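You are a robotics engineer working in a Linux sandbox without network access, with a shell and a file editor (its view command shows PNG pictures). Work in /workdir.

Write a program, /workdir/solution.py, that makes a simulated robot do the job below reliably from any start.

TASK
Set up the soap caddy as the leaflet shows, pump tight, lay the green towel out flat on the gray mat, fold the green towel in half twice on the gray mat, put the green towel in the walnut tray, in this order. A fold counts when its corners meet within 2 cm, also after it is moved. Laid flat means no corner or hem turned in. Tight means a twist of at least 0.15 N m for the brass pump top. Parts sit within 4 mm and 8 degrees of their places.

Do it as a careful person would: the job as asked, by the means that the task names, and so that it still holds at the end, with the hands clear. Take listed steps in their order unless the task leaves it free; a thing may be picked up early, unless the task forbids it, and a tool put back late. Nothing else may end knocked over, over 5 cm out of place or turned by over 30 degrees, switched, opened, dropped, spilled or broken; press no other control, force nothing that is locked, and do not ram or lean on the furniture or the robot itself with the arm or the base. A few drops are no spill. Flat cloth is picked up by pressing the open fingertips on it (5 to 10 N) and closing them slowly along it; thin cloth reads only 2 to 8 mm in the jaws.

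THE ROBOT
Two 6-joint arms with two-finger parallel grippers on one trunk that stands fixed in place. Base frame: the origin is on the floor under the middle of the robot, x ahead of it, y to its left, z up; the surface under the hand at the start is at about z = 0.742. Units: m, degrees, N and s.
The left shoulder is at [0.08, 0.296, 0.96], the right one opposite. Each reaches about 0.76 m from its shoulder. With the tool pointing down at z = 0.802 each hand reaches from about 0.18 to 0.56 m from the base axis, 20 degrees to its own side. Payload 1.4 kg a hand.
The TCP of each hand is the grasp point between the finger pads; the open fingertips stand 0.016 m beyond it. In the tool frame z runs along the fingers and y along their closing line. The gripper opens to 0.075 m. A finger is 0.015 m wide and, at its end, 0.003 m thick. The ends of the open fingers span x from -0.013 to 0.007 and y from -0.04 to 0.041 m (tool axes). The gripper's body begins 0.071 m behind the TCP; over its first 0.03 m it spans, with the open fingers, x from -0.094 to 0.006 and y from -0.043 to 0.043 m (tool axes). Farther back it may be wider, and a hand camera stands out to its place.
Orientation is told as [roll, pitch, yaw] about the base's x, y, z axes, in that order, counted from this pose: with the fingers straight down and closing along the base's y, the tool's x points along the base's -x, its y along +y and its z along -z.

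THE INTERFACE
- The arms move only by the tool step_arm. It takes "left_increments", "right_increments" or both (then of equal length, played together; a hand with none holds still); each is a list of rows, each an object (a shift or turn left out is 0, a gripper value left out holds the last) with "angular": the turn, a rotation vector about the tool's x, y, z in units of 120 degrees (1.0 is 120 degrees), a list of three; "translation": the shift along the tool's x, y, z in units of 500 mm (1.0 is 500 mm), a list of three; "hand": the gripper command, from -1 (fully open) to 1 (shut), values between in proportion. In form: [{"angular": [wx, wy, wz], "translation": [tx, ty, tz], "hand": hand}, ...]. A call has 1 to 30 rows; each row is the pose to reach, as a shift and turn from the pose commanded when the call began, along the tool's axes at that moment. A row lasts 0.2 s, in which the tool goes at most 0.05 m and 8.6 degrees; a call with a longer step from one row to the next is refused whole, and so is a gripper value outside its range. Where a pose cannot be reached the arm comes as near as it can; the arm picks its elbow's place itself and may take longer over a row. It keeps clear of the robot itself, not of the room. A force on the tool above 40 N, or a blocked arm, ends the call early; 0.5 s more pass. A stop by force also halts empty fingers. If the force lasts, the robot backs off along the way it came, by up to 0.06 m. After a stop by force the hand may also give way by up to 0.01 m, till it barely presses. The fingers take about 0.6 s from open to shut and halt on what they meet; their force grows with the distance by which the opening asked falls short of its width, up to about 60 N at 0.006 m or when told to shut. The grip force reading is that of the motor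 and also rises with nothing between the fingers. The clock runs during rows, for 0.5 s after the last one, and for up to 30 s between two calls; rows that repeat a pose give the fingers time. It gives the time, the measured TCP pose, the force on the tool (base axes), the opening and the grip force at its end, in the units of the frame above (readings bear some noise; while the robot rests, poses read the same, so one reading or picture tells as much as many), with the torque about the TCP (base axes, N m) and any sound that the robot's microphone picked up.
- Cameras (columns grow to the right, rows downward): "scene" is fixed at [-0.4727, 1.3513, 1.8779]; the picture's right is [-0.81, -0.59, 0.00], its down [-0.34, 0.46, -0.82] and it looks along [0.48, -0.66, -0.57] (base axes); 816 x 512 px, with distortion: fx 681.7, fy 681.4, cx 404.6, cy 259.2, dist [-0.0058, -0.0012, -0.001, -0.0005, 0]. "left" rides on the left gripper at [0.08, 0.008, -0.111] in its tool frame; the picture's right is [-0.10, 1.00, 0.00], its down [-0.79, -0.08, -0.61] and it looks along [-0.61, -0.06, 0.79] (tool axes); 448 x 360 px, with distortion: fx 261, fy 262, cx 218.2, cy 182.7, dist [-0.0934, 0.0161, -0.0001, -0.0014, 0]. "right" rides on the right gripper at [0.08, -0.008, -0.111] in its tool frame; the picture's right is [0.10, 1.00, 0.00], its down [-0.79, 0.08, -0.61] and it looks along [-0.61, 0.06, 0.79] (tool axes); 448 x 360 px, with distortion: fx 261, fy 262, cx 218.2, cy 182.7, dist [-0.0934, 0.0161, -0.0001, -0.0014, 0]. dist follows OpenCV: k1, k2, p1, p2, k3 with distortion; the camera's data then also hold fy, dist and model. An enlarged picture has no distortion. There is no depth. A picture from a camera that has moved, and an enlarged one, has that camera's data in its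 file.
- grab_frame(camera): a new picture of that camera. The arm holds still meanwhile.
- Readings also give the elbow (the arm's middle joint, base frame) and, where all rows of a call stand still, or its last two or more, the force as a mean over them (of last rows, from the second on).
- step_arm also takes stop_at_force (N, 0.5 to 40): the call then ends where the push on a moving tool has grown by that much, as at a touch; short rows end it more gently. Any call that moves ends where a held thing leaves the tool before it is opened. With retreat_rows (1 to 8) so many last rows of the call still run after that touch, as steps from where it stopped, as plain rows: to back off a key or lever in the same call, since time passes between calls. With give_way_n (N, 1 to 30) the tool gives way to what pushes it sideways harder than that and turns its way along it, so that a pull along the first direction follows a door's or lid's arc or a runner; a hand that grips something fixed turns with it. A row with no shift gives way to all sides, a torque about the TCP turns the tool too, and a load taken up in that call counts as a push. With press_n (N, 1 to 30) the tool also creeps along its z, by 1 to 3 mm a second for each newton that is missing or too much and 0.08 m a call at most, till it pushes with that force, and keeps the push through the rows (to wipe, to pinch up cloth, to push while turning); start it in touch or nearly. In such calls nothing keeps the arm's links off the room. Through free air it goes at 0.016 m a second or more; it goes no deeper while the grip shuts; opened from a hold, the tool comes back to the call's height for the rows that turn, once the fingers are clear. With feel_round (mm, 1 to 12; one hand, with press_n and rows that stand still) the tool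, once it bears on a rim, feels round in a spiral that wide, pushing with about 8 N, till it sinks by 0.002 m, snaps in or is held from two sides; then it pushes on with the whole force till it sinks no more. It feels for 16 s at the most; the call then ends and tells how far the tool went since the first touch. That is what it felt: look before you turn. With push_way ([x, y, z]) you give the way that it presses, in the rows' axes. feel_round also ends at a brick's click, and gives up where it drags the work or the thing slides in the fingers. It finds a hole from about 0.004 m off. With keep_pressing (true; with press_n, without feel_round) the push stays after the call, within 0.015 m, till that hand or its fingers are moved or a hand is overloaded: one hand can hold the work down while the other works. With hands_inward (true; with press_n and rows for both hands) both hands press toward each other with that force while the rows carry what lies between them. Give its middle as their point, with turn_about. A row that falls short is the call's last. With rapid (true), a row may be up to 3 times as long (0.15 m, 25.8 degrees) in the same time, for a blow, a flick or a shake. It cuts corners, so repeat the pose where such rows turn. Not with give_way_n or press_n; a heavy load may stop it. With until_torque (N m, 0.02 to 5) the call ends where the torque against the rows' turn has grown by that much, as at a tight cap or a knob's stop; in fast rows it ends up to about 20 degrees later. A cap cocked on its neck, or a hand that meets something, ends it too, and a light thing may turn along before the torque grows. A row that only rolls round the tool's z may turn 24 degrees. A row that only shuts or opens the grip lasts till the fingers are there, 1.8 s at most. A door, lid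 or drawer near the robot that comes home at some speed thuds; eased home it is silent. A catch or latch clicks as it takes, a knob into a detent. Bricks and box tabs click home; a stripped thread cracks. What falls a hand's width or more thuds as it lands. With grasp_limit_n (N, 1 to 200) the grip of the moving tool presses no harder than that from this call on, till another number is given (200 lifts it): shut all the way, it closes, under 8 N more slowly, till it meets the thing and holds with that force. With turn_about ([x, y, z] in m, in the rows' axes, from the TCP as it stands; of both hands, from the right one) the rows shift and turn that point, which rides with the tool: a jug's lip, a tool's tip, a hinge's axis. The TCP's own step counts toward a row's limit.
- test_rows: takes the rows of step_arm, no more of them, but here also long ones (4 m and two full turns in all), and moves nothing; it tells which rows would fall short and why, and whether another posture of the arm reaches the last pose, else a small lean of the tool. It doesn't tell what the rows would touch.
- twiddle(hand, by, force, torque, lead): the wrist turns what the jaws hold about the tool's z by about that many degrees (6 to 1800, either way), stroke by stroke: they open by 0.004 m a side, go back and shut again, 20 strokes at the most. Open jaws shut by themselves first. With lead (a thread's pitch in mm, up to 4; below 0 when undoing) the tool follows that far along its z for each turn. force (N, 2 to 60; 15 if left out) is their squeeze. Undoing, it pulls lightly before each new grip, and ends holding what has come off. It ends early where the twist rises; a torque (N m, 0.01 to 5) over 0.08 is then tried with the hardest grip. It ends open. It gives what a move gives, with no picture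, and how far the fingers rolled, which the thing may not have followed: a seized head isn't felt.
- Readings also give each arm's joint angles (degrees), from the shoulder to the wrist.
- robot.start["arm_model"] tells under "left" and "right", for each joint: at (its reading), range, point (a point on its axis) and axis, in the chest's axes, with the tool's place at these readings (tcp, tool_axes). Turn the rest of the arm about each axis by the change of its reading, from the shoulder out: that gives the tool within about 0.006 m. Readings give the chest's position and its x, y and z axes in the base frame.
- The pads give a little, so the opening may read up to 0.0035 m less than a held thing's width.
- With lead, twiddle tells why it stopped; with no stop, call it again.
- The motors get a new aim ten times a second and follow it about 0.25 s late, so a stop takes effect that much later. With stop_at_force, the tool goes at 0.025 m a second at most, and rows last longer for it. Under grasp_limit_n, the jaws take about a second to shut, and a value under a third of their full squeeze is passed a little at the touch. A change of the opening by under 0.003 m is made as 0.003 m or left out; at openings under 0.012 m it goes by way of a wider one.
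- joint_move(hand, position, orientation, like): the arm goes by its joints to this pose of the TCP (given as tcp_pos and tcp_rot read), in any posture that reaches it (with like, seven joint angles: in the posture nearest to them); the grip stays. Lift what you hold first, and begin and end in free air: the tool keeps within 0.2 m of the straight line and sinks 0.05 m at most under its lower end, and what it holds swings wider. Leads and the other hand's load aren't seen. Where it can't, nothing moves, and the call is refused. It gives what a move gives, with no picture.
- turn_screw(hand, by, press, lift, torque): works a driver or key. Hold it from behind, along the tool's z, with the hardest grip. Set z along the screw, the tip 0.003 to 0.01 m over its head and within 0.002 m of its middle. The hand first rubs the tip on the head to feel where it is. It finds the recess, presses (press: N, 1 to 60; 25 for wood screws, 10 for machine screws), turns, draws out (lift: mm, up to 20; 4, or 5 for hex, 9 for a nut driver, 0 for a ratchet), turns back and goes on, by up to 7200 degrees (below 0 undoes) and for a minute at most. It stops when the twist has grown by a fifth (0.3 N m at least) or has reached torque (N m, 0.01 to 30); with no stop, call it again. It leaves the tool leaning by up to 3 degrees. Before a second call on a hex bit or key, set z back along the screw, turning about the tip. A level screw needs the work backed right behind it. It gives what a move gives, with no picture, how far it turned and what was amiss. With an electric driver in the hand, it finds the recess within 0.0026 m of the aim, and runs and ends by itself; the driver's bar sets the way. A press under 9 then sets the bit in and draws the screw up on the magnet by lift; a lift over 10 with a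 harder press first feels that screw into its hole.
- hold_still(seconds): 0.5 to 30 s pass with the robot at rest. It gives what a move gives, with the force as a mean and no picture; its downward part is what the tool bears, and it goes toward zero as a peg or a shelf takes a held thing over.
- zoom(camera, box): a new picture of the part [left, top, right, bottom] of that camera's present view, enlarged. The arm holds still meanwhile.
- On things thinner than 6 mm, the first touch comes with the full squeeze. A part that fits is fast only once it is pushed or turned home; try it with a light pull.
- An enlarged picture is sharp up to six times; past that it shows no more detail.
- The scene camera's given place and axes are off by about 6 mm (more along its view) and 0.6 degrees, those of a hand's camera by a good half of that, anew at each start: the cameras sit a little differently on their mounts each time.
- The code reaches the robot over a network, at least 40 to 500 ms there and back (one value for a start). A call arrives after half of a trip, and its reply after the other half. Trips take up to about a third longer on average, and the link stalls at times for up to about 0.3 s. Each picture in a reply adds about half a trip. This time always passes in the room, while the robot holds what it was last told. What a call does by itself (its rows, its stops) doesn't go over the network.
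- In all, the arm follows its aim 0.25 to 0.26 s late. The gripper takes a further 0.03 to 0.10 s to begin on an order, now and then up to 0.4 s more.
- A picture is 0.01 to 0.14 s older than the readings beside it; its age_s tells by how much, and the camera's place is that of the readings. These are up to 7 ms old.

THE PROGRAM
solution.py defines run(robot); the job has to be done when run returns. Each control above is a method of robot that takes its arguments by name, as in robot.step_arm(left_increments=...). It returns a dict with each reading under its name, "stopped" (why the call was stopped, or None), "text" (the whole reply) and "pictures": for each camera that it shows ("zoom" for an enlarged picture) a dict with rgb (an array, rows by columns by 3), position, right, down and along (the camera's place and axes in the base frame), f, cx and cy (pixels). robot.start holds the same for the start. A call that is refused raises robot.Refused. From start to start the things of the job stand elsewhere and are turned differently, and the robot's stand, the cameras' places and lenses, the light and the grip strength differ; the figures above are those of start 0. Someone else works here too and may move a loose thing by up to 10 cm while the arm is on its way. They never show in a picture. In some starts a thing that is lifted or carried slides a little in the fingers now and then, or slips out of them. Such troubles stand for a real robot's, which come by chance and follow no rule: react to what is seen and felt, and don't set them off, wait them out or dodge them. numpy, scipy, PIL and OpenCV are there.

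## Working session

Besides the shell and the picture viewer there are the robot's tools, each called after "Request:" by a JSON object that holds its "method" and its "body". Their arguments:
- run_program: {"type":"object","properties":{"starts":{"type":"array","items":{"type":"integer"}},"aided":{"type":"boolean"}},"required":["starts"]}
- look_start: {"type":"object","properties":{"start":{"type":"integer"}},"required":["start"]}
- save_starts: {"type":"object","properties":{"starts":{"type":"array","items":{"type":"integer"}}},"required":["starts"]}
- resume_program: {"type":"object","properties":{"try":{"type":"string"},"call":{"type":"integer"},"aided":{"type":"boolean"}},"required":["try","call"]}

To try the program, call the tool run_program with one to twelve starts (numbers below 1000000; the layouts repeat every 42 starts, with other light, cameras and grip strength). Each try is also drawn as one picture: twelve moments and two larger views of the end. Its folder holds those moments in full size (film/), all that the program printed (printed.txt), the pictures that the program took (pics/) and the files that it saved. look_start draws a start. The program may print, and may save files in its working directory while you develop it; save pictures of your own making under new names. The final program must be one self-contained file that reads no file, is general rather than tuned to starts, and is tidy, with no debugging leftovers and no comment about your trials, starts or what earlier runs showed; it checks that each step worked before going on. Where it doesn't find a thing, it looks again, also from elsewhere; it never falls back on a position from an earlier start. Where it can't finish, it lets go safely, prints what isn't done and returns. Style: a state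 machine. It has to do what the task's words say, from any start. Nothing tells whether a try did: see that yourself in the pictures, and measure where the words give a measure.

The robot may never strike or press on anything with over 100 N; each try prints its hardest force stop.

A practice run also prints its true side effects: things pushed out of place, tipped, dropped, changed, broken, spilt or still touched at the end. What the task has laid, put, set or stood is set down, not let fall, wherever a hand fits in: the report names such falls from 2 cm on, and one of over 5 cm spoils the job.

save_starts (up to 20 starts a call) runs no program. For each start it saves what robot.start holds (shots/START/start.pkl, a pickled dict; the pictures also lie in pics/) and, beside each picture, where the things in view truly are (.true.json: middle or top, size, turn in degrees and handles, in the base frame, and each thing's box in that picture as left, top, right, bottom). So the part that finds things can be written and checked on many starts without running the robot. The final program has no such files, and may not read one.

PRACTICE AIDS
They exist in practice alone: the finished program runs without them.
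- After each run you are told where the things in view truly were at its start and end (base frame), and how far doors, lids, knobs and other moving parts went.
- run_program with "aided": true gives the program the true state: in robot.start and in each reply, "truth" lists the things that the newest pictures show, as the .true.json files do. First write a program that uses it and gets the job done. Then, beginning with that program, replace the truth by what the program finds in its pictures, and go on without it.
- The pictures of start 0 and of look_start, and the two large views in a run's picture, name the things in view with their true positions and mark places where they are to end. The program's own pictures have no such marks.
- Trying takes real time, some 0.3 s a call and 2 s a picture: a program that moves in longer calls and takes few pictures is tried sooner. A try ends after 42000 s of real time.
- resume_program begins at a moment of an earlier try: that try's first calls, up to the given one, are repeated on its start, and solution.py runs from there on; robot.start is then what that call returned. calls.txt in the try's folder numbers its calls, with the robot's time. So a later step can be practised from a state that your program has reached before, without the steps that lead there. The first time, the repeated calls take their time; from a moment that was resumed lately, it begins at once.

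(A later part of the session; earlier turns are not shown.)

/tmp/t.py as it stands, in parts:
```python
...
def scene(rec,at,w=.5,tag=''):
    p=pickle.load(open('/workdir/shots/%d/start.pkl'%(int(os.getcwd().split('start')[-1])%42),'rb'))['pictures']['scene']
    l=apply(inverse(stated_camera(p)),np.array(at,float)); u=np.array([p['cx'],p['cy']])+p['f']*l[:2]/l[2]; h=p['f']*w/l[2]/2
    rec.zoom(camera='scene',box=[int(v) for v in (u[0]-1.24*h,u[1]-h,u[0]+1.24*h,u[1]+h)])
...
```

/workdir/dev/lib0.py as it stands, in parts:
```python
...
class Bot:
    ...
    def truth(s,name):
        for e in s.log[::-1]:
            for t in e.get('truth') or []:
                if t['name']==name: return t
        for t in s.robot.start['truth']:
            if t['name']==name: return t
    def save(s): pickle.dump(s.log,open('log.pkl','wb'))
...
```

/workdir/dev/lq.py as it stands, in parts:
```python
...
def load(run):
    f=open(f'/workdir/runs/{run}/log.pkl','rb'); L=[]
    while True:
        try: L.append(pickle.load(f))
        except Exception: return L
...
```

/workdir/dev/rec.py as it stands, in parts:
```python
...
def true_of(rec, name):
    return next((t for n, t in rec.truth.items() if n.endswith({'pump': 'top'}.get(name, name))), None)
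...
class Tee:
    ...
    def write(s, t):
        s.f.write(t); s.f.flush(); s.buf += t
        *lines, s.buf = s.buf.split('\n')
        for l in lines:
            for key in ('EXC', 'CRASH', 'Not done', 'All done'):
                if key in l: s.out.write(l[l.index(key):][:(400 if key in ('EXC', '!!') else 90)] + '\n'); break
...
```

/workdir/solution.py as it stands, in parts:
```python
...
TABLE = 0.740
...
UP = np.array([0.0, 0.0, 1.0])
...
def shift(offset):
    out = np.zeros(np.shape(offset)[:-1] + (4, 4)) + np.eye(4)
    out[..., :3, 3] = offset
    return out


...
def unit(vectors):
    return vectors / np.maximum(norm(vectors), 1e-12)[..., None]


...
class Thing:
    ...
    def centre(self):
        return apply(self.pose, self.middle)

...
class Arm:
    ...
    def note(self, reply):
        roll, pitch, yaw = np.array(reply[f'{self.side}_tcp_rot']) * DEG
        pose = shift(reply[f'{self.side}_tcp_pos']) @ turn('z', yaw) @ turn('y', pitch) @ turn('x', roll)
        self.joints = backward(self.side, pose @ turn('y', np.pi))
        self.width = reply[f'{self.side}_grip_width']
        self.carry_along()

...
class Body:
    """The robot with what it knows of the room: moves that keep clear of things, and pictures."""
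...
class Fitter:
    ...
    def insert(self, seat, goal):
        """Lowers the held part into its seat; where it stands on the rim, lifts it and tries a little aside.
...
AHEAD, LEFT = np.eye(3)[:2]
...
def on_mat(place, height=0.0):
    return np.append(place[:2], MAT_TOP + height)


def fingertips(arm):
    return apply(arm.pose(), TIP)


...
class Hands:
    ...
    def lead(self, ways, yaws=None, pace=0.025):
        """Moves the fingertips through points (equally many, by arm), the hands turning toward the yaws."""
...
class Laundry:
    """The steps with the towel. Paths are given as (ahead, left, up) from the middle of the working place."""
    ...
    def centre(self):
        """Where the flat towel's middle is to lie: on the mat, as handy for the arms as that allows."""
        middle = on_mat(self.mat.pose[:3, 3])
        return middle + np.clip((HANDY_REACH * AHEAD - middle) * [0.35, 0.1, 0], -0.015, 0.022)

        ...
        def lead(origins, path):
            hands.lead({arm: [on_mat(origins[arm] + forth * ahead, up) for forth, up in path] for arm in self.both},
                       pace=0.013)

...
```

View /workdir/dev/a.png

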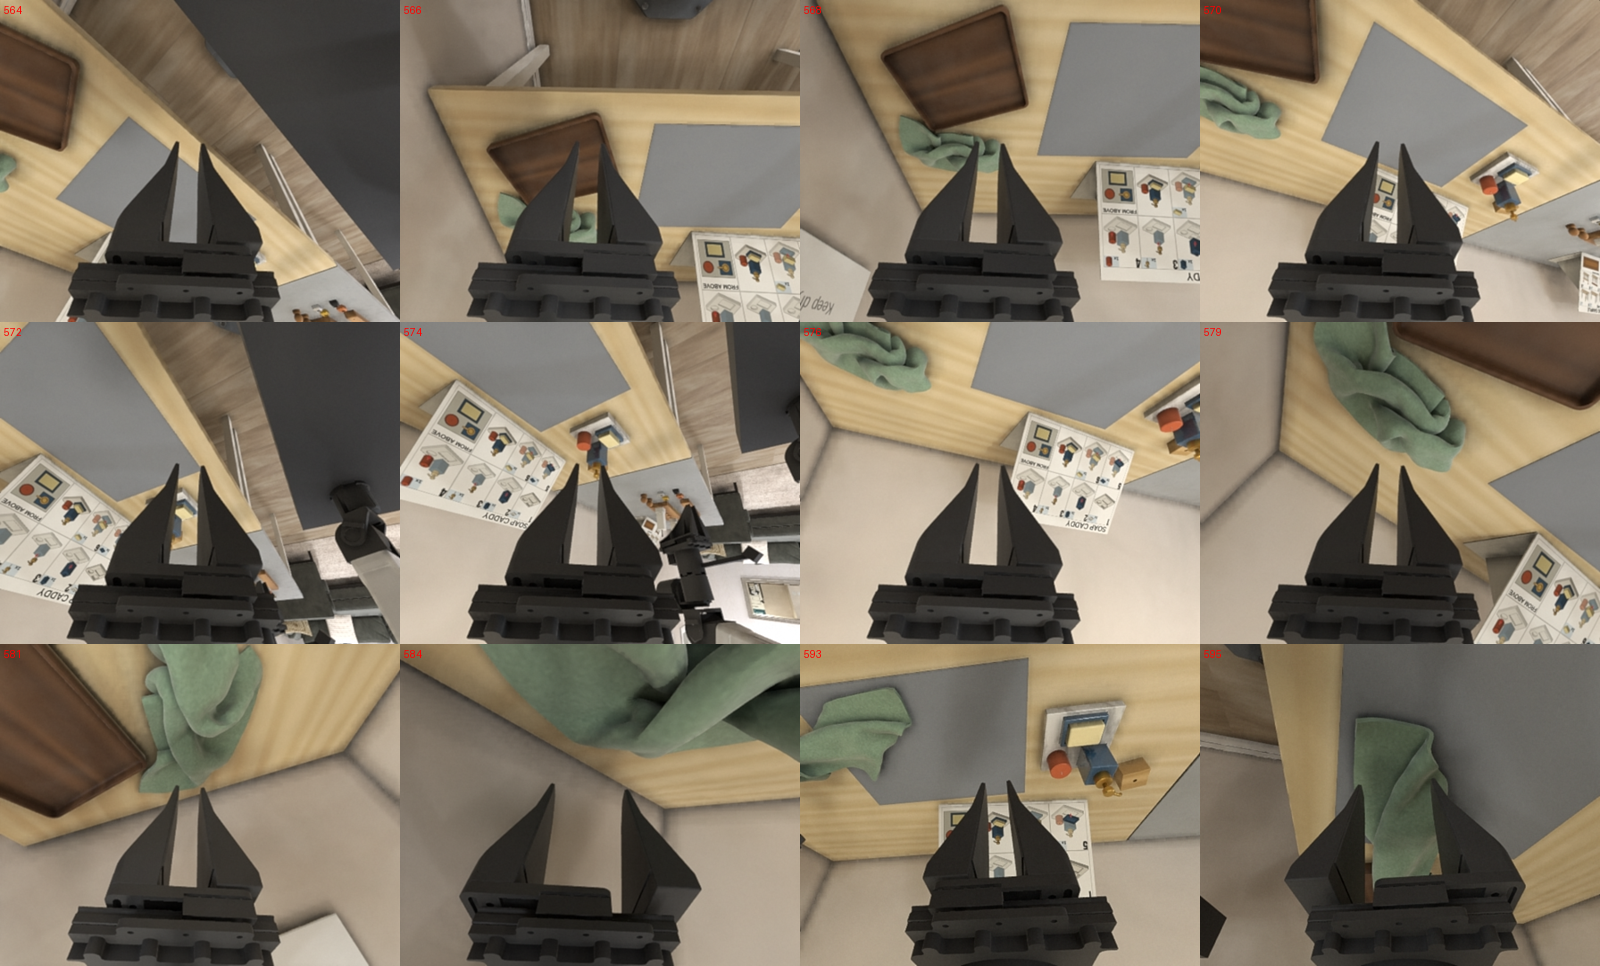

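```bash
cd /workdir/dev; cat ty.py; cat t_res.py; cat mk.sh; cat build.py; ls *.py | tr '\n' ' '; ls ../runs | cut -d_ -f1 | uniq -c | tail -45 | tr '\n' ' '
```

```text
import pickle,sys,glob,re,numpy as np
for d in sorted(glob.glob('/workdir/runs/%s_*'%sys.argv[1])):
    st=[(int(m.group(2)),m.group(1)) for m in re.finditer(r'== (.*?) call (\d+)',open(d+'/out.txt').read())]
    f=open(d+'/log.pkl','rb'); last={}; out=[]
    while True:
        try: n,name,kw,r=pickle.load(f)
        except EOFError: break
        for t in r.get('truth') or []:
            k=t['name'].split()[0]
            if k not in sys.argv[2:]: continue
            p=np.array(t.get('centre',t.get('top')))*1e3
            if k in last and np.linalg.norm(p-last[k][0])>9:
                out.append('%s %d-%d %s [%s]'%(k,last[k][1],n,(p-last[k][0]).round().astype(int).tolist(),','.join(s[1].split()[0]+str(s[0]) for i,s in enumerate(st) if s[0]<n and (i+1==len(st) or st[i+1][0]>last[k][1]))[:70]))
            last[k]=(p,n)
    print(d[-8:],'\n   '.join(out))
def main(rec):
    b=resumed(rec,'090_start501/cp_583.pkl',583)
    job=Job(rec); job.body=b; job.scout=Scout(b); job.fitter=Fitter(b,job.scout)
    for n in ('bottle','pump','candle','dish'): Seat(b.things,n).is_filled()
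    job.repeated_states['find the tray']=lambda:'withdraw'; job.GOALS=job.GOALS[:5]
    job.run('seat the soap')
cd /workdir/dev; cat x.py $1 > /tmp/t.py; python build.py /tmp/t.py; python -m py_compile ../solution.py
import glob,sys
# build.py [dev_tail.py] : concatenates the modules (and the recorder with a dev entry point)
s=''.join(open(f).read() for f in sorted(glob.glob('/workdir/dev/src/*.py')))
open('/workdir/dev/sol.py','w').write(s)
if len(sys.argv)>1 and sys.argv[1]!='lib':
    if sys.argv[1]=='final': s=''.join(l for l in s.splitlines(True) if not l.rstrip().endswith('# DEV'))
    else: s+=open('/workdir/dev/rec.py').read()+open(sys.argv[1]).read()
    open('/workdir/solution.py','w').write(s.rstrip()+'\n')
a_.py build.py c10.py c11.py c12.py c4.py c5.py c6.py c7.py c8.py c9.py cal1.py cal2.py cal3.py col.py cr.py dry.py e1.py ed.py f0.py f0b.py f0c.py f1.py f1b.py f1c.py f2.py f3.py f4.py f5.py final_067.py final_078.py final_085.py final_093.py fits.py fl.py flat.py fric.py g1.py g10.py g11.py g12.py g13.py g2.py g3.py g4.py g5.py g6.py g7.py g8.py g9.py gd.py geo.py h1.py h2.py h3.py h4.py h5.py h6.py h7.py h8.py held.py in2.py in3.py ins.py lg.py lib0.py lq.py mc.py mont.py o1.py o2.py o3.py o4.py o5.py o6.py o7.py o8.py ov.py pc.py pc2.py pc3.py pk.py pk2.py pl.py pp.py pv.py r1.py r2.py r3.py r4.py r495.py r495b.py r495c.py r5.py r6.py rec.py rect.py replay.py rj.py rv.py sb.py sb2.py sheet.py sl.py sol.py sol_024.py stops.py sv.py t_a.py t_b.py t_back.py t_c.py t_caddy.py t_cal.py t_carry.py t_f2.py t_job.py t_lean.py t_lock.py t_p41.py t_parts.py t_push.py t_res.py t_settle.py t_sweep.py t_towel.py t_twice.py table.py tc.py tq.py tq2.py tr.py tt.py tv.py tv1.py tv2.py tv3.py tw.py tw2.py ty.py x.py x2.py zm.py zq.py zs.py       2 049       2 050       6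 051      12 052      12 053      12 054       1 055       2 056      12 057      12 058       8 059      10 060       1 061       1 062      12 063      12 064       6 065      12 066      12 067       1 068       1 069       1 070       1 071       1 072       1 073       1 074       1 075       1 076      12 077      12 078       1 079       1 080       6 081       6 082       2 083       2 084      12 085      12 086      12 087       1 088       1 089       6 090       1 091       1 092      12 093 
```

```bash
cd /workdir/dev; cat src/40_motion.py; cat t_towel.py; cat t_job.py
```

```text
# ---------------------------------------------------------------- moving

FRICTION = np.array([0.24, 0.6, 0.56, 0.28, 0.34, 0.27]) * DEG
JOINT_COST = np.array([1.3, 1.3, 1.1, 0.9, 0.9, 0.8])
TABLE_SLAB = Solid(shift([0.5, 0, TABLE - 0.5]), (2, 3, 1))
OVER_THE_TABLE = Solid(shift([0.7, 0, 0.345]), (1, 2, 1))
FULL_SQUEEZE = 200
LINE_OF_SIGHT = unit(np.array([0.0, -0.36, 1.0]))


class Arm:
    """One arm: its latest readings, what it holds, and its calibrated kinematics.

    Joint angles are in the motors' terms, poses are true ones. The wind is how far the command
    leads each joint to overcome its friction; the slack is what the last picture showed to be off.
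    """

    def __init__(self, side, start):
        self.side, self.way = side, 1 if side == 'left' else -1
        self.play, self.wind, self.slack = np.zeros((3, 6))
        self.opening = OPEN
        self.held, self.grasp = None, None
        self.note(start)
        self.rig = Rig(side, inverse(forward(side, self.joints)) @ stated_camera(start['pictures'][side]))

    def note(self, reply):
        roll, pitch, yaw = np.array(reply[f'{self.side}_tcp_rot']) * DEG
        pose = shift(reply[f'{self.side}_tcp_pos']) @ turn('z', yaw) @ turn('y', pitch) @ turn('x', roll)
        self.joints = backward(self.side, pose @ turn('y', np.pi))
        self.width = reply[f'{self.side}_grip_width']
        self.carry_along()

    def carry_along(self):
        if self.held:
            self.held.pose = self.pose() @ self.grasp

    def frames(self, joints):
        return link_frames(self.side, joints + self.rig.error(joints, self.play) + self.slack)

    def pose(self, joints=None):
        return tool_pose(self.frames(self.joints if joints is None else joints))

    def solve(self, poses):
        joints = true = backward(self.side, poses) - self.slack
        for _ in range(3):
            joints = true - self.rig.error(np.maximum(joints, JOINT_LOW - JOINT_RESERVE), self.play)
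        return joints

    def outward(self, place):
        """The direction from the arm's base to a place."""
        return bearing(place - ARM_BASE[self.side])

    def balls(self, joints):
        """The arm and the hand's body as balls: centres and radii. The camera is the last."""
        frames = self.frames(joints)
        sets = [(frames[link], np.array(balls)) for link, balls in ARM_BALLS.items()]
        sets.append((tool_pose(frames), HAND_BALLS))
        return (np.concatenate([apply(frame, balls[:, :3]) for frame, balls in sets], -2),
                np.concatenate([balls[:, 3] for _, balls in sets]))

    def obstacle(self, joints=None):
        joints = self.joints if joints is None else joints
        centres, radii = self.balls(joints)
        fingers = apply(self.pose(joints), finger_points(self.width)[::4])
        return Balls(np.vstack([centres, fingers]), np.concatenate([radii, np.full(len(fingers), 0.008)]))

    def room(self, joints, obstacles, points):
        """Clearance of the arm and of these points of the tool frame, for each set of joint angles."""
        centres, radii = self.balls(joints)
        links = len(radii) - len(HAND_BALLS)
        to_itself = (norm(centres[..., :links, :] - centres[..., -1:, :]) - radii[:links] - radii[-1]).min(-1)
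        moving = len(ARM_BALLS[1])
        body = np.minimum(to_itself, gap(centres[..., moving:, :], radii[moving:], obstacles)) - 0.004
        return np.minimum(body, gap(apply(self.pose(joints), points), 0.0, obstacles))

    def tool_points(self):
        """The fingers and what they hold, as points of the tool frame."""
        load = [solid.skin() for solid in self.held.solids(self.grasp)] if self.held else []
        return np.vstack([finger_points(self.width)] + load)

    def commands(self, path):
        """The joint angles to command along a path, from the present ones on, and the winds there."""
        path = np.vstack([self.joints, path])
        winds = [self.wind]
        for step in np.diff(path, axis=0):
            winds.append(np.clip(winds[-1] + 5 * step, -FRICTION, FRICTION))
        return path + winds, np.array(winds)


def hand_yaw(arm):
    return bearing(arm.pose()[:3, 1]) - np.pi / 2


def joint_line(first, second):
    count = int(np.abs(second - first).max() / (1.5 * DEG)) + 1
    return np.linspace(first, second, count + 1)[1:]


def resample(values, stations, wanted):
    return np.stack([np.interp(wanted, stations, column) for column in np.transpose(values)], -1)


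def as_row(step, opening):
    return {'translation': (step[:3, 3] / 0.5).tolist(),
            'angular': (Rotation.from_matrix(step[:3, :3]).as_rotvec() / (120 * DEG)).tolist(),
            'hand': float(np.clip(1 - 2 * opening / OPEN, -1, 1))}


class Body:
    """The robot with what it knows of the room: moves that keep clear of things, and pictures."""

    def __init__(self, robot):
        self.robot = robot
        self.left, self.right = Arm('left', robot.start), Arm('right', robot.start)
        self.things = make_things()
        self.unseen = {'table': OVER_THE_TABLE, 'ahead': Solid(shift([1.02, 0, 0.88]), (1, 2, 0.3)),
                       'right': Solid(shift([0.5, -0.93, 1]), (2, 1, 2))}
        self.random = np.random.default_rng(0)
        self.woods, self.reply = {'left': [], 'right': []}, robot.start

    def other(self, arm):
        return self.left if arm is self.right else self.right

    def solids(self, *but):
        return others(self.things.values(), *but)

    def obstacles(self, arm, *but):
        return [TABLE_SLAB, *self.unseen.values(), *self.solids(arm.held, *but), self.other(arm).obstacle()]

    def send(self, **arguments):
        """Calls step_arm and takes in its readings; tells whether the rows ran to their end."""
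        self.reply = self.robot.step_arm(**arguments)
        self.left.note(self.reply)
        self.right.note(self.reply)
        if self.left.held and 'left the tool' in (self.reply['stopped'] or ''):
            self.lose(self.left)
        return not self.reply['stopped'] and 'out of reach' not in self.reply['text']

    def drive(self, paths, pace=0.04, twist=8 * DEG, wait=0, **options):
        """Plays paths of joint angles (equally long, by arm); tells whether they ran to their end."""
        plans = {arm: arm.commands(path) for arm, path in paths.items()}
        effort = 1e-6
        for arm, (commands, _) in plans.items():
            poses = forward(arm.side, commands)
            steps = inverse(poses[:-1]) @ poses[1:]
            effort = np.maximum(effort, np.maximum(norm(steps[:, :3, 3]) / pace,
                                                   Rotation.from_matrix(steps[:, :3, :3]).magnitude() / twist))
        stations = np.concatenate([[0], np.cumsum(effort)])
        moments = np.append(np.linspace(0, stations[-1], int(np.ceil(stations[-1])) + 1), [stations[-1]] * wait)
        for first in range(0, len(moments) - 1, 30):
            chunk, rows = moments[first:first + 31], {}
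            for arm, (commands, winds) in plans.items():
                poses = forward(arm.side, resample(commands, stations, chunk))
                rows[f'{arm.side}_increments'] = [as_row(step, arm.opening) for step in inverse(poses[0]) @ poses[1:]]
                arm.wind = resample(winds, stations, chunk[-1])
                for step in np.diff(resample(commands - winds, stations, chunk), axis=0):
                    arm.play = np.clip(arm.play + step / 0.003, -1, 1)
            if not self.send(**rows, **options):
                return False
        return True

    @staticmethod
    def lose(arm):
        thing, arm.held.pose, arm.held = arm.held, None, None
        raise Setback(f'the {thing.name} slipped out of the jaws')

    def follow(self, courses, **options):
        """Moves tools through poses (equally many, by arm)."""
        paths = {arm: arm.solve(np.array(poses)) for arm, poses in courses.items()}
        for arm, path in paths.items():
            if leeway(path, JOINT_RESERVE).min() < min(0, leeway(arm.joints, JOINT_RESERVE)):
                raise Setback(f"a move lies beyond the {arm.side} arm's reach")
        return self.drive(paths, **options)

    def glide(self, arm, *poses, **options):
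        """Moves the tool in straight lines through the poses."""
        corners = [arm.pose(), *poses]
        return self.follow({arm: np.vstack([line(a, b, 0.004, 2 * DEG) for a, b in zip(corners, poses)])}, **options)

    def rise(self, arm, height=0.055):
        """Lifts the tool straight up, as far of that height as it reaches; anew if it only ceased to press."""
        top = arm.pose()[2, 3] + height
        for _ in range(3):
            path = arm.solve(raised(arm.pose(), np.arange(0.005, top - arm.pose()[2, 3] + 0.001, 0.005)))
            path = path[:np.append(leeway(path, JOINT_RESERVE) >= 0, False).argmin()]
            if len(path):
                self.drive({arm: path}, pace=0.015)
            if not len(path) or between(arm.pose(), arm.pose(path[-1]))[0][2] < 0.012:
                break

    def settle(self, arm, pose, within=0.0006, tries=3):
        """Works off what the soft joints leave of the way to a pose in free air."""
        for _ in range(tries):
            offset, vector = between(arm.pose(), pose)
            if norm(offset * [1, 1, 0.6]) < within and norm(vector) < 15 * within:
                break
            self.glide(arm, pose)

    def set_jaws(self, arms, opening, force=FULL_SQUEEZE, wait=1, **options):
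        for arm in arms:
            arm.opening = opening
        return self.drive({arm: [arm.joints] for arm in arms}, wait=wait, grasp_limit_n=force, **options)

    def waypoints(self, arm, ends):
        """Joint angles that a detour may pass: above the straight way, beside it, and anywhere near."""
        first, last = arm.pose(ends)
        midway, normal = line(first, last, 0.08, 1.0), self.random.normal
        above = [raised(pose, np.array([0.025, 0.05, 0.09, 0.14, 0.18])) for pose in [first, *midway]]
        beside = shift(normal(size=(50, 3)) * [0.08, 0.08, 0.008]) @ self.random.choice(midway, 50)
        scattered = ends.mean(0) + normal(size=(120, 6)) * [0.4, 0.4, 0.4, 0.5, 0.3, 0.7]
        return np.vstack([arm.solve(np.vstack(above + [beside] * bool(arm.held))), scattered])

    def route(self, arm, goal, margin):
        """A clear path of joint angles to the goal, or None. What is held stays low, and upright if it is."""
        obstacles, points = self.obstacles(arm), arm.tool_points()
        ends = np.array([arm.joints, goal])
        end_poses, end_room = arm.pose(ends), arm.room(ends, obstacles, points)
        upright = arm.held and (end_poses @ arm.grasp)[:, 2, 2].min() > 0.95

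        def allowed(joints):
            poses = arm.pose(joints)
            needed = (end_room + 0.2 * cdist(poses[:, :3, 3], end_poses[:, :3, 3])).min(-1) - 0.002
            good = arm.room(joints, obstacles, points) >= np.minimum(margin, needed)
            if arm.held:
                good &= poses[:, 2, 3] < end_poses[:, 2, 3].max() + 0.2
            return good & ((poses @ arm.grasp)[:, 2, 2] > 0.92) if upright else good

        if end_room[1] < -0.005:
            return None
        if allowed(joint_line(*ends)).all():
            return joint_line(*ends)
        stops = self.waypoints(arm, ends)
        stops = np.vstack([ends, stops[(leeway(stops) > 3 * DEG) & allowed(stops)][:55]])
        costs = cdist(stops * JOINT_COST, stops * JOINT_COST) + 0.1
        if arm.held:
            costs += 12 * np.maximum(arm.pose(stops)[:, 2, 3] - end_poses[:, 2, 3].max(), 0)
        for share in (0.5, 0.25, 0.75):
            i, j = np.nonzero(np.triu(np.isfinite(costs), 1))
            barred = ~allowed(stops[i] + share * (stops[j] - stops[i]))
            costs[i[barred], j[barred]] = costs[j[barred], i[barred]] = np.inf
        for _ in range(250):
            distances, previous = dijkstra(costs, indices=1, return_predecessors=True)
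            if not np.isfinite(distances[0]):
                break
            here, legs = 0, []
            while here != 1:
                legs.append(joint_line(stops[here], stops[previous[here]]))
                if not allowed(legs[-1]).all():
                    costs[here, previous[here]] = costs[previous[here], here] = np.inf
                    break
                here = previous[here]
            else:
                return np.vstack(legs)
        return None

    def travel(self, arm, pose, margin=0.018, **options):
        """Takes the tool to a pose on a path that keeps clear of everything known."""
        arm.slack = np.zeros(6)
        goal = arm.solve(pose)
        margins = np.repeat([1, 0.7, 0.5], 6) * margin if leeway(goal, JOINT_RESERVE) > 0 else ()
        routes = (self.route(arm, goal, least) for least in margins)
        path = next((route for route in routes if route is not None), None)
        if path is None:
            raise Setback(f'no clear way for the {arm.side} arm')
        if not self.drive({arm: path}, **options):
            raise Setback(f'the {arm.side} arm was stopped on its way')

    def posture(self, arm, swing, reach, height, tilt, twist=0):
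        """A pose given about the arm's own base, in degrees; swing and twist count away from the other arm."""
        way = arm.way * DEG
        place = ARM_BASE[arm.side] * [1, 1, 0] + reach * heading(swing * way) + height * UP
        return hand_pose(place, (swing + twist) * way, tilt * DEG)

    def park(self, arm):
        self.travel(arm, self.posture(arm, -3, 0.26, 0.99, 10))

    def picture(self, arm, target=None, width=None):
        """A view from the hand's camera: the whole one, or enlarged to that width around a target."""
        box = WHOLE_VIEW
        if target is not None:
            local = apply(inverse(arm.pose() @ arm.rig.mount()), target)
            size = np.array(WHOLE_VIEW[2:])
            half = size / 2 * np.clip(260 * width / norm(local) / size[1], 0.25, 1)
            middle = np.clip(size / 2 + 255 * local[:2] / local[2], half, size - half)
            box = np.concatenate([middle - half, middle + half]).round().astype(int).tolist()
        picture = self.robot.zoom(camera=arm.side, box=box)['pictures']['zoom']
        view = View(picture, arm, self.woods[arm.side])
        view.blank(self.other(arm).obstacle())
        self.woods[arm.side].append(view.wood)
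        return view

    def aim(self, arm, target, distance, unlike=(), slant=0.0, subject=None, insistence=1.5):
        """Brings the camera to look at a target, from near the given slant and unlike the given views."""
        yaw, tilt, lean, span = grid(np.arange(-180, 180, 15) * DEG, np.arange(-35, 66, 10) * DEG,
                                     np.array([-20, 0, 20]) * DEG, distance * np.array([0.85, 1, 1.2, 1.5]))
        cameras = hand_pose(np.zeros(3), yaw, tilt, lean) @ arm.rig.mount()
        rays = cameras[:, :3, :3] @ LINE_OF_SIGHT
        eyes = target - rays * span[:, None]
        poses = hand_pose(eyes - cameras[:, :3, 3], yaw, tilt, lean)
        joints = arm.solve(poses)
        cost = 0.4 * norm((joints - arm.joints) * JOINT_COST) + 2.5 * np.abs(np.log(span / distance))
        cost += insistence * (np.arccos(-rays[:, 2]) - slant) ** 2
        for view in unlike:
            cost += 2 * np.exp(-(norm(rays - unit(target - view.eye)) / 0.45) ** 2)
        order = np.argsort(cost)
        obstacles, points = self.obstacles(arm), arm.tool_points()[::3]
        screens = [solid for solid in self.solids(subject) if solid.distance(target) > 0.015]
        for batch in np.array_split(order[leeway(joints[order]) > 4 * DEG], 8):
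            for k in batch[arm.room(joints[batch], obstacles, points) > 0.025]:
                if not any(solid.hides(eyes[k], target, 0.008) for solid in screens):
                    return self.travel(arm, poses[k])
        raise Setback(f'no place for the {arm.side} camera to look from')


def main(rec):
    j=Job(rec); j.scout.survey_left(); j.run('find the tray')
def main(rec):
    Job(rec).run()
```

```bash
cd /workdir/dev; for b in 052 053 057 058 064 066 077; do echo "== $b"; python ty.py $b walnut 2>&1 | grep walnut | cut -c1-160; done; cat rec.py; cat x.py
```

```text
== 052
_start30 walnut 484-485 [7, 4, -5] [shake479]
== 053
== 057
== 058
start105 walnut 185-186 [7, -4, -5] [open179]
== 064
== 066
== 077
start361 walnut 615-616 [-2, -8, -5] [fold607]

# ======================================================= development only
import pickle, time, traceback, sys, os
np.set_printoptions(precision=1, suppress=True, linewidth=200)
class Rec:
    """Logs every call; pictures are in pics/ by call number."""
    def __init__(s, robot, first=0):
        s.robot, s.start, s.n, s.truth, s.clock = robot, robot.start, first, {}, 0
        s.f = open('log.pkl', 'wb') if type(robot).__name__ != 'Replay' else None
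        s.keep('start', {}, robot.start)
    def keep(s, name, kw, r):
        for t in r.get('truth') or []: s.truth[t['name']] = t
        s.clock = r.get('clock', s.clock)
        if s.f:
            q = dict(r); q['pictures'] = {k: {a: b for a, b in p.items() if a != 'rgb'} for k, p in (r.get('pictures') or {}).items()}
            pickle.dump((s.n, name, kw, q), s.f); s.f.flush()
            if name == 'zoom':
                with open('ims.pkl', 'ab') as f:
                    pickle.dump((s.n, cv2.imencode('.jpg', np.asarray(r['pictures']['zoom']['rgb'], np.uint8)[:, :, ::-1], [cv2.IMWRITE_JPEG_QUALITY, 96, cv2.IMWRITE_JPEG_SAMPLING_FACTOR, cv2.IMWRITE_JPEG_SAMPLING_FACTOR_444])[1]), f)
    def __getattr__(s, name):
        if name.startswith('__'): raise AttributeError(name)
        if name == 'Refused': return s.robot.Refused
        def call(**kw):
            s.n += 1
            r = getattr(s.robot, name)(**kw)
            s.keep(name, kw, r)
            if name != 'zoom':
                x = [l for l in r['text'].split('\n') if not l.startswith(('left_', 'right_', 'chest', 'clock')) and ' joints allow' not in l]
                if x: print(f'   [{s.n}]', ' | '.join(x)[:230])
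            return r
        return call
def true_of(rec, name):
    return next((t for n, t in rec.truth.items() if n.endswith({'pump': 'top'}.get(name, name))), None)
def show_things(body, names=None):
    for t in body.things.values():
        g = true_of(body.robot, t.name)
        if names and t.name not in names: continue
        if t.pose is None: print(t.name, None, end='; ')
        elif g: print(t.name, (t.centre() - g.get('centre', g.get('top'))) * 1e3, round(wrap(bearing(t.pose[:3, 0]) / DEG - g['yaw'], 90), 1), end='; ')
    print()
_picture = Body.picture
def _logged_picture(s, arm, *a, **k):
    v = _picture(s, arm, *a, **k); v.n = s.robot.n
    if not s.robot.f: s.robot.robot.views[v.n] = v
    return v
Body.picture = _logged_picture
def plain(o):
    if type(o).__name__ in ('Solid',): return ('Solid', o.pose, o.half * 2, o.is_round)
    return o
def checkpoint(body, label, **extra):
    d = dict(things={n: t.pose for n, t in body.things.items()}, wood=body.woods, unseen={k: plain(v) for k, v in body.unseen.items()}, extra=extra, n=body.robot.n,
             arms={a.side: dict(play=a.play, wind=a.wind, slack=a.slack, opening=a.opening, joints=a.joints, width=a.width, grasp=a.grasp, held=a.held and a.held.name, values=a.rig.values, mount=a.rig.stated_mount) for a in (body.left, body.right)})
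    if body.robot.f: pickle.dump(d, open(f'cp_{body.robot.n}.pkl', 'wb'))
    print(f'== {label} call {body.robot.n} t={body.robot.clock:.0f} cpu={time.process_time():.0f}')
def restore(body, d):
    for n, p in d['things'].items(): body.things[n].pose = p
    body.woods = {k: (lambda w: list(w) if np.ndim(w) == 2 or not len(w) else [w] * 5)(d['wood'].get(k, [])) for k in ('left', 'right')}; body.unseen = {k: Solid(*v[1:]) for k, v in d['unseen'].items()}
    for a in (body.left, body.right):
        e = d['arms'][a.side]
        for k in ('play', 'wind', 'slack', 'opening', 'joints', 'width', 'grasp'): setattr(a, k, e[k])
        a.held = e['held'] and body.things[e['held']]; a.rig.values = e['values']; a.rig.stated_mount = e['mount']
    return d['extra']
class Tee:
    def __init__(s): s.f, s.out, s.buf = open('out.txt', 'w'), sys.stdout, ''
    def write(s, t):
        s.f.write(t); s.f.flush(); s.buf += t
        *lines, s.buf = s.buf.split('\n')
        for l in lines:
            for key in ('EXC', 'CRASH', 'Not done', 'All done'):
                if key in l: s.out.write(l[l.index(key):][:(400 if key in ('EXC', '!!') else 90)] + '\n'); break
    def flush(s): pass
def run(robot):
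    rec = Rec(robot); sys.stdout = tee = Tee()
    try: main(rec)
    except Exception as e:
        tb = traceback.extract_tb(e.__traceback__)
        print('EXC', repr(e)[:300], [(f.name, f.lineno) for f in tb[2:]])
    print(); sys.stdout = tee.out
def resumed(rec, path, n=None):
    d = pickle.load(open('/workdir/runs/' + path, 'rb')); rec.n = n or d['n']
    now = rec.start
    rec.start = pickle.load(open('/workdir/shots/0/start.pkl', 'rb'))
    b = Body(rec); b.extra = restore(b, d)
    if n:
        for a in (b.left, b.right): a.note(now)
    return b
_fitrun = Fit.run
def _logged_fit(s, *a):
    _fitrun(s, *a)
    if len(s.views) <= 2 and s.things and os.getcwd().startswith('/workdir/runs'):
        with open('fits.pkl', 'ab') as f:
            for v in s.views:
                P = [v.outline(t, t.pose)[0] for t in s.things]
                pickle.dump((getattr(v, 'n', 0), [v.project(p[v.shows(p, others(s.scenery, t))]) for p, t in zip(P, s.things)], v.tool, v.camera, v.opening, {t.name: t.pose for t in s.scenery}), f)
Fit.run = _logged_fit
def own(rec): return np.array(true_of(rec,'towel')['own_corners'])
def tell(rec,tag=''):
    g=true_of(rec,'towel')
    if g: print('!!',rec.n,tag,str((own(rec)*1e3).astype(int).tolist()).replace(', ',','),g.get('lies_open'),g.get('top_z'))
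def scene(rec,at,w=.5,tag=''):
    p=pickle.load(open('/workdir/shots/%d/start.pkl'%(int(os.getcwd().split('start')[-1])%42),'rb'))['pictures']['scene']
    l=apply(inverse(stated_camera(p)),np.array(at,float)); u=np.array([p['cx'],p['cy']])+p['f']*l[:2]/l[2]; h=p['f']*w/l[2]/2
    rec.zoom(camera='scene',box=[int(v) for v in (u[0]-1.24*h,u[1]-h,u[0]+1.24*h,u[1]+h)])
_pinit=Patch.__init__
def _logged_patch(s,views,*a,**k):
    _pinit(s,views,*a,**k)
    if not os.getcwd().startswith('/workdir/runs'): return
    W=[v.shows(s.chart.points)*1. for v in views]
    im=sum(sample(v.rgb,v.project(s.chart.points))*w[...,None] for v,w in zip(views,W))/np.maximum(sum(W),1)[...,None]
    im=np.clip(im[:,:,::-1]*1.3,0,255).astype(np.uint8).copy()
    for P,c in ((s.outline,(255,255,0)),(s.unsure,(0,0,255))):
        u=np.round(s.chart.cells(P)).astype(int)[::3]; im[u[:,1],u[:,0]]=c
    im=im.transpose(1,0,2)[::-1,::-1]; im=im[100:300,70:330].copy() if len(im)>300 else np.pad(cv2.resize(im,(200,200)),((0,0),(30,30),(0,0))); cv2.putText(im,str(views[-1].n),(2,12),0,.45,(0,255,255),1)
    cv2.imwrite('patch_%04d.png'%views[-1].n,im)
Patch.__init__=_logged_patch
Job.TOWEL_TRIES=18
def note(s,tag,level=0):
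    rec=s.body.robot; g=true_of(rec,'towel'); t=''
    if g:
        c=own(rec); t=str(((c-s.centre())*1e3).astype(int).tolist()).replace(' ','')+' %.2f'%g['lies_open']
        if tag.startswith('look f1'): t=str(((c[[0,1]]-c[[3,2]])*np.sign(c[0,2]-c[3,2])*1e3)[np.argsort(-c[:2,1]),:2].round().astype(int).tolist())
        if tag.startswith(('look f2','tray')):
            u=unit((c.mean(0)-g['centre'])*[1,1,0]); sg=np.sign(u[1]); u=heading(bearing(u)+sg*35*DEG); d=(c[np.argsort(c[:,2])]-c.mean(0))*1e3
            t='out %s far %s spread %.0f'%((d@u).round(),(d@np.cross(u,UP)*sg).round(),cdist(d[:,:2],d[:,:2]).max())
        if tag.startswith('look f0'): print(t); t='%.2f'%g['lies_open']
    print('!!' if level>1 else '--',rec.n,tag,t)
    if level==1: scene(rec,s.centre()+.08*UP,.5)

def peek(s,v,corner,ways,layers,outer,upper):
    print('!!',v.n,'peek %s/%.0f'%((outer*1e3).round(),norm(outer-upper)*1e3))
    pickle.dump((v.n,v.camera,v.focal,v.middle,corner,*ways,own(s.body.robot),layers),open('peek.pkl','ab'))
```

```bash
cd /workdir/dev; cat > t_r537.py <<'E'
def main(rec):
    now=rec.start; rec.start=pickle.load(open('/workdir/shots/33/start.pkl','rb'))
    b=Body(rec); b.unseen={}
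    for a in (b.left,b.right): a.note(now)
    b.right.opening=0.0
    def snap(tag):
        scene(rec,(.48,-.33,.85),.6); g=true_of(rec,'tray')
        sys.stdout.out.write('%s tips %s tray %s %s\n'%(tag,(fingertips(b.right)*1e3).round(),g.get('centre'),g['yaw']))
    rec.grab_frame(camera='scene')
    snap('pinched')
    m=true_of(rec,'mat'); b.things['mat'].pose=shift(np.append(np.array(m.get('centre',m.get('top')))[:2],TABLE))
    L=Laundry(b,None); arm=b.right
    hands, side, here = L.hands, arm.way * LEFT, on_mat(fingertips(arm))
    middle = L.centre() + [-0.04, -0.06, 0]
    inward = unit(middle - here)
    lift = [here+.02*inward+.1*UP, here + 0.04 * inward + 0.2 * UP, here+.08*inward+.27*UP, here + 0.12 * inward + 0.34 * UP, middle - 0.18 * side + 0.4 * UP]
    lift.insert(4,(lift[3]+lift[4])/2)
    for p in lift:
        hands.lead({arm:[p]}); snap('lift')
E
sh mk.sh t_r537.py; ls ../shots/33
```

```text
pics
start.pkl
```

Request:
{"method": "resume_program", "body": {"try": "093_start537", "call": 541, "aided": true}}

```text
start 537: the program ran to its end; ended at 724 s after 14 calls; force stops 0; side effects: guest towel is still touched; picture: runs/094_start537/film.png
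truly, at the start (base frame, m): square soap bottle middle [0.373, 0.523, 0.785], turned -122.0 degrees; votive candle middle [0.34, 0.312, 0.765], turned -75.0 degrees; soap dish middle [0.52, 0.482, 0.749], turned -95.0 degrees; guest soap middle [0.373, 0.394, 0.751], turned 113.0 degrees; brass pump top middle [0.591, 0.488, 0.785], turned -89.0 degrees; green towel middle [0.638, -0.41, 0.762], its own corners [[0.663, -0.315, 0.743], [0.587, -0.395, 0.743], [0.534, -0.532, 0.743], [0.714, -0.346, 0.743]], 37% lying open; gray mat top [0.505, 0.005, 0.742], turned -90.0 degrees; walnut tray top [0.446, -0.383, 0.746], turned -71.0 degrees; pump stand middle [0.608, 0.465, 0.76], turned -85.0 degrees; marble soap caddy middle [0.5, 0.31, 0.751], turned -90.0 degrees; walnut tray middle [0.446, -0.383, 0.751], turned -71.0 degrees
truly, at the end (base frame, m): square soap bottle middle [0.533, 0.344, 0.793], turned 179.0 degrees; votive candle middle [0.534, 0.273, 0.779], turned -135.0 degrees; soap dish middle [0.468, 0.31, 0.765], turned 91.0 degrees; guest soap middle [0.469, 0.311, 0.776], turned 91.0 degrees; brass pump top middle [0.537, 0.352, 0.831], turned 63.0 degrees; green towel middle [0.422, 0.122, 0.994], its own corners [[0.386, 0.184, 0.819], [0.431, 0.121, 0.896], [0.471, 0.117, 1.063], [0.512, 0.089, 0.939]], 16% lying open; walnut tray top [0.446, -0.383, 0.746], turned -71.0 degrees; marble soap caddy middle [0.5, 0.31, 0.751], turned -90.0 degrees; pump stand middle [0.607, 0.458, 0.76], turned -75.0 degrees
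pinched tips [ 685. -560.  749.] tray [0.446, -0.383, 0.751] -71.0
lift tips [ 652. -545.  785.] tray [0.446, -0.383, 0.751] -71.0
lift tips [ 669. -524.  946.] tray [0.446, -0.383, 0.751] -71.0
lift tips [ 651. -486. 1013.] tray [0.446, -0.383, 0.751] -71.0
lift tips [ 634. -451. 1078.] tray [0.446, -0.383, 0.751] -71.0
lift tips [ 537. -166. 1119.] tray None -71.0
lift tips [ 445.  121. 1142.] tray None -71.0
```

```bash
cd /workdir/dev; ls ../runs/093_start537/pics | grep png | awk -F_ '$1>=590 && $1<=700' | tr '\n' ' '; sed -n '570,600p' ../runs/093_start537/calls.txt | tr '\n' ';'; python - <<'E'
from PIL import Image, ImageDraw
import glob,os
fs=[f for f in sorted(glob.glob('../runs/093_start537/pics/*_zoom.png')) if 595<int(os.path.basename(f).split('_')[0])<700][:8]
W=400
out=Image.new('RGB',(W*4,2*322+500))
for i,f in enumerate(fs):
    im=Image.open(f).convert('RGB').resize((W,322))
    ImageDraw.Draw(im).text((4,4),os.path.basename(f),fill=(255,0,0))
    out.paste(im,((i%4)*W,(i//4)*322))
for i,f in enumerate(['08_614s','09_805s','10_899s']):
    out.paste(Image.open(f'../runs/093_start537/film/{f}.png').crop((220,20,460,260)).resize((500,500),Image.LANCZOS),(i*510,644))
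out.save('a.png')
E
```

```text
593_zoom.png 595_zoom.png 612_zoom.png 614_zoom.png 626_zoom.png 628_zoom.png 631_zoom.png 633_zoom.png 646_zoom.png 649_zoom.png 651_zoom.png 653_zoom.png 655_zoom.png 657_zoom.png 662_zoom.png 663_zoom.png 669_zoom.png 672_zoom.png 674_zoom.png 676_zoom.png 679_zoom.png 681_zoom.png 686_zoom.png 693_zoom.png 695_zoom.png 698_zoom.png 570 780.8 s step_arm;571 782.0 s step_arm;572 785.8 s step_arm;573 790.3 s step_arm;574 791.8 s step_arm;575 793.6 s step_arm;576 795.3 s step_arm;577 797.9 s step_arm;578 798.1 s zoom;579 800.7 s step_arm;580 801.0 s zoom;581 805.0 s step_arm;582 805.2 s zoom;583 808.0 s step_arm;584 808.2 s zoom;585 810.3 s step_arm;586 811.4 s step_arm;587 826.1 s step_arm;588 827.8 s step_arm;589 831.0 s step_arm;590 832.0 s step_arm;591 834.1 s step_arm;592 838.4 s step_arm;593 840.0 s step_arm;594 841.7 s step_arm;595 843.5 s step_arm;596 846.3 s step_arm;597 846.5 s zoom;598 849.3 s step_arm;599 849.5 s zoom;600 852.1 s step_arm;
```

View /workdir/dev/a.png

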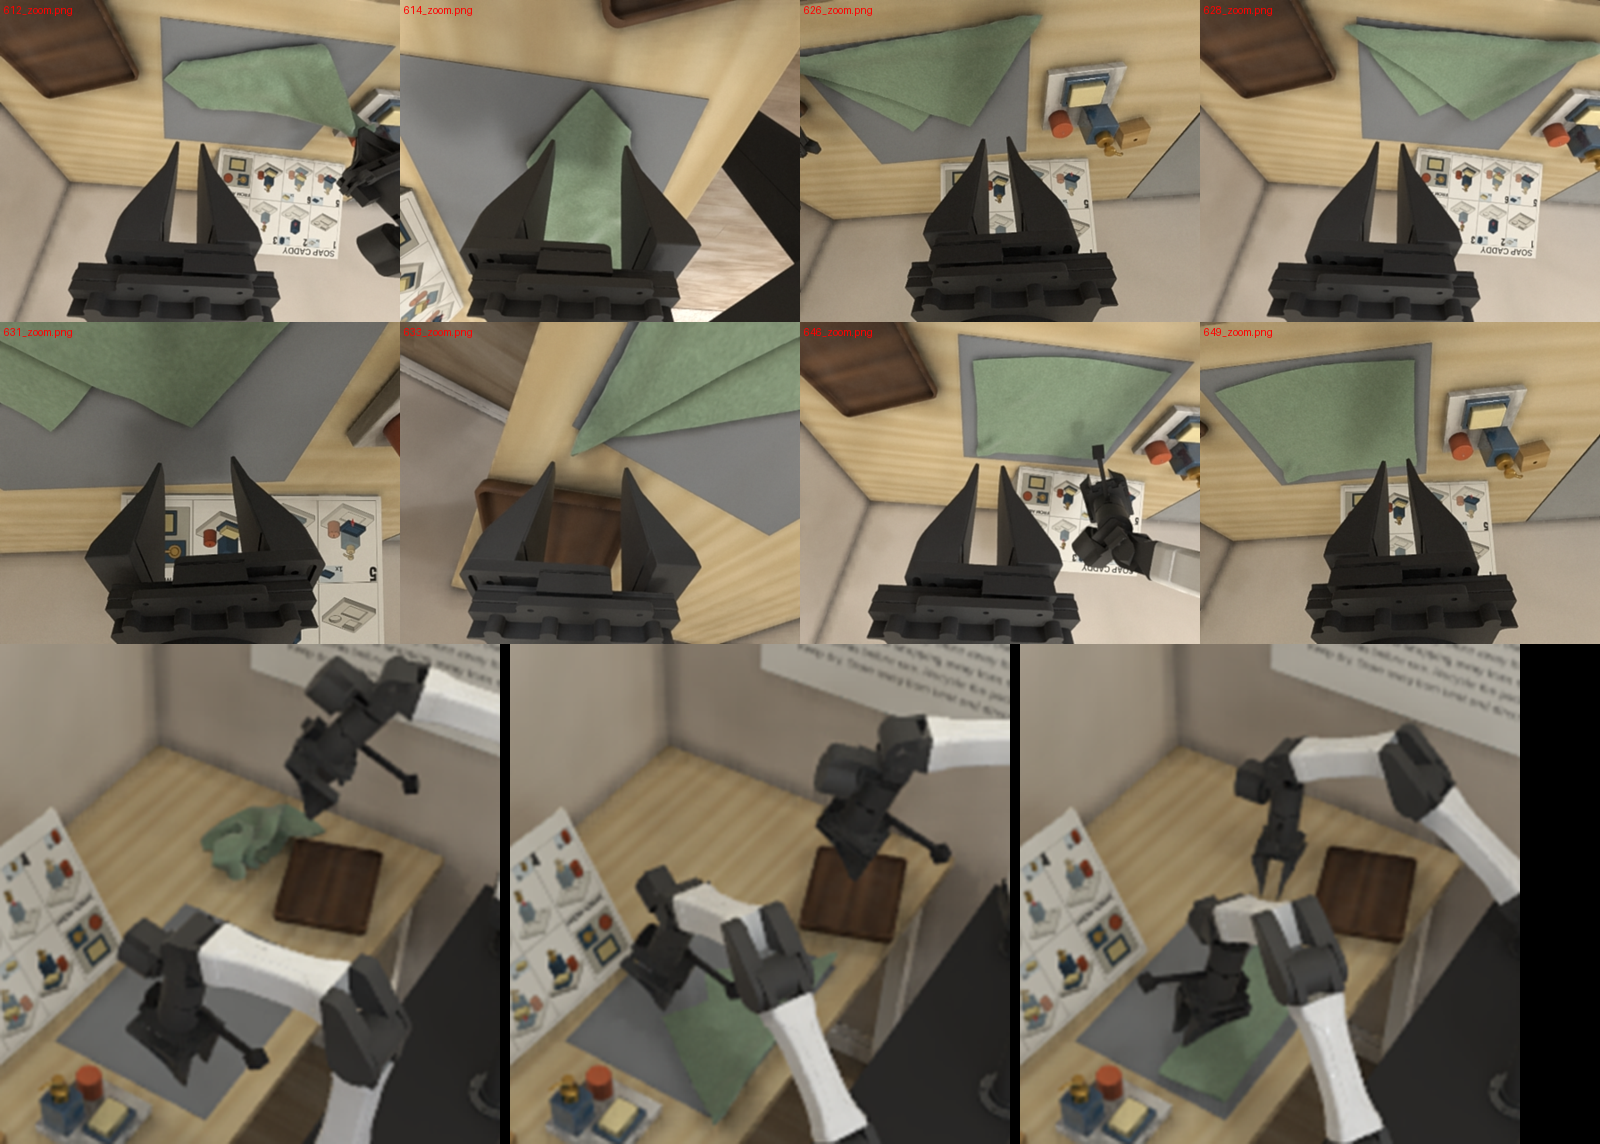

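```bash
cd /workdir/dev; cat > t_r537.py <<'E'
def main(rec):
    rec.grab_frame(camera='scene')
    scene(rec,(.48,-.33,.85),.6); g=[t for t in rec.truth.values() if 'tray' in t['name']]
    sys.stdout.out.write('%s %s %s\n'%(rec.start['right_tcp_pos'],rec.start['right_tcp_rot'],[(t.get('centre',t.get('top')),t['yaw']) for t in g]))
E
sh mk.sh t_r537.py
```

```text
(no output)
```

Request:
{"method": "resume_program", "body": {"try": "093_start537", "call": 542, "aided": true}}

```text
start 537: the program ran to its end; ended at 714 s after 2 calls; force stops 0; side effects: guest towel is still touched; picture: runs/095_start537/film.png
truly, at the start (base frame, m): square soap bottle middle [0.373, 0.523, 0.785], turned -122.0 degrees; votive candle middle [0.34, 0.312, 0.765], turned -75.0 degrees; soap dish middle [0.52, 0.482, 0.749], turned -95.0 degrees; guest soap middle [0.373, 0.394, 0.751], turned 113.0 degrees; brass pump top middle [0.591, 0.488, 0.785], turned -89.0 degrees; green towel middle [0.638, -0.41, 0.762], its own corners [[0.663, -0.315, 0.743], [0.587, -0.395, 0.743], [0.534, -0.532, 0.743], [0.714, -0.346, 0.743]], 37% lying open; gray mat top [0.505, 0.005, 0.742], turned -90.0 degrees; walnut tray top [0.446, -0.383, 0.746], turned -71.0 degrees; pump stand middle [0.608, 0.465, 0.76], turned -85.0 degrees; marble soap caddy middle [0.5, 0.31, 0.751], turned -90.0 degrees; walnut tray middle [0.446, -0.383, 0.751], turned -71.0 degrees
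truly, at the end (base frame, m): square soap bottle middle [0.533, 0.344, 0.793], turned 179.0 degrees; votive candle middle [0.534, 0.273, 0.779], turned -135.0 degrees; soap dish middle [0.468, 0.31, 0.765], turned 91.0 degrees; guest soap middle [0.469, 0.311, 0.776], turned 91.0 degrees; brass pump top middle [0.537, 0.352, 0.831], turned 63.0 degrees; green towel middle [0.539, -0.186, 0.938], its own corners [[0.513, -0.131, 0.764], [0.539, -0.178, 0.842], [0.58, -0.201, 0.995], [0.606, -0.221, 0.871]], 15% lying open; walnut tray top [0.412, -0.38, 0.746], turned -70.0 degrees; marble soap caddy middle [0.5, 0.31, 0.751], turned -90.0 degrees; pump stand middle [0.607, 0.458, 0.76], turned -75.0 degrees; walnut tray middle [0.412, -0.38, 0.751], turned -70.0 degrees
[0.5571, -0.1905, 1.0863] [5.9, -40.4, 14.7] [([0.412, -0.38, 0.751], -70.0)]
```

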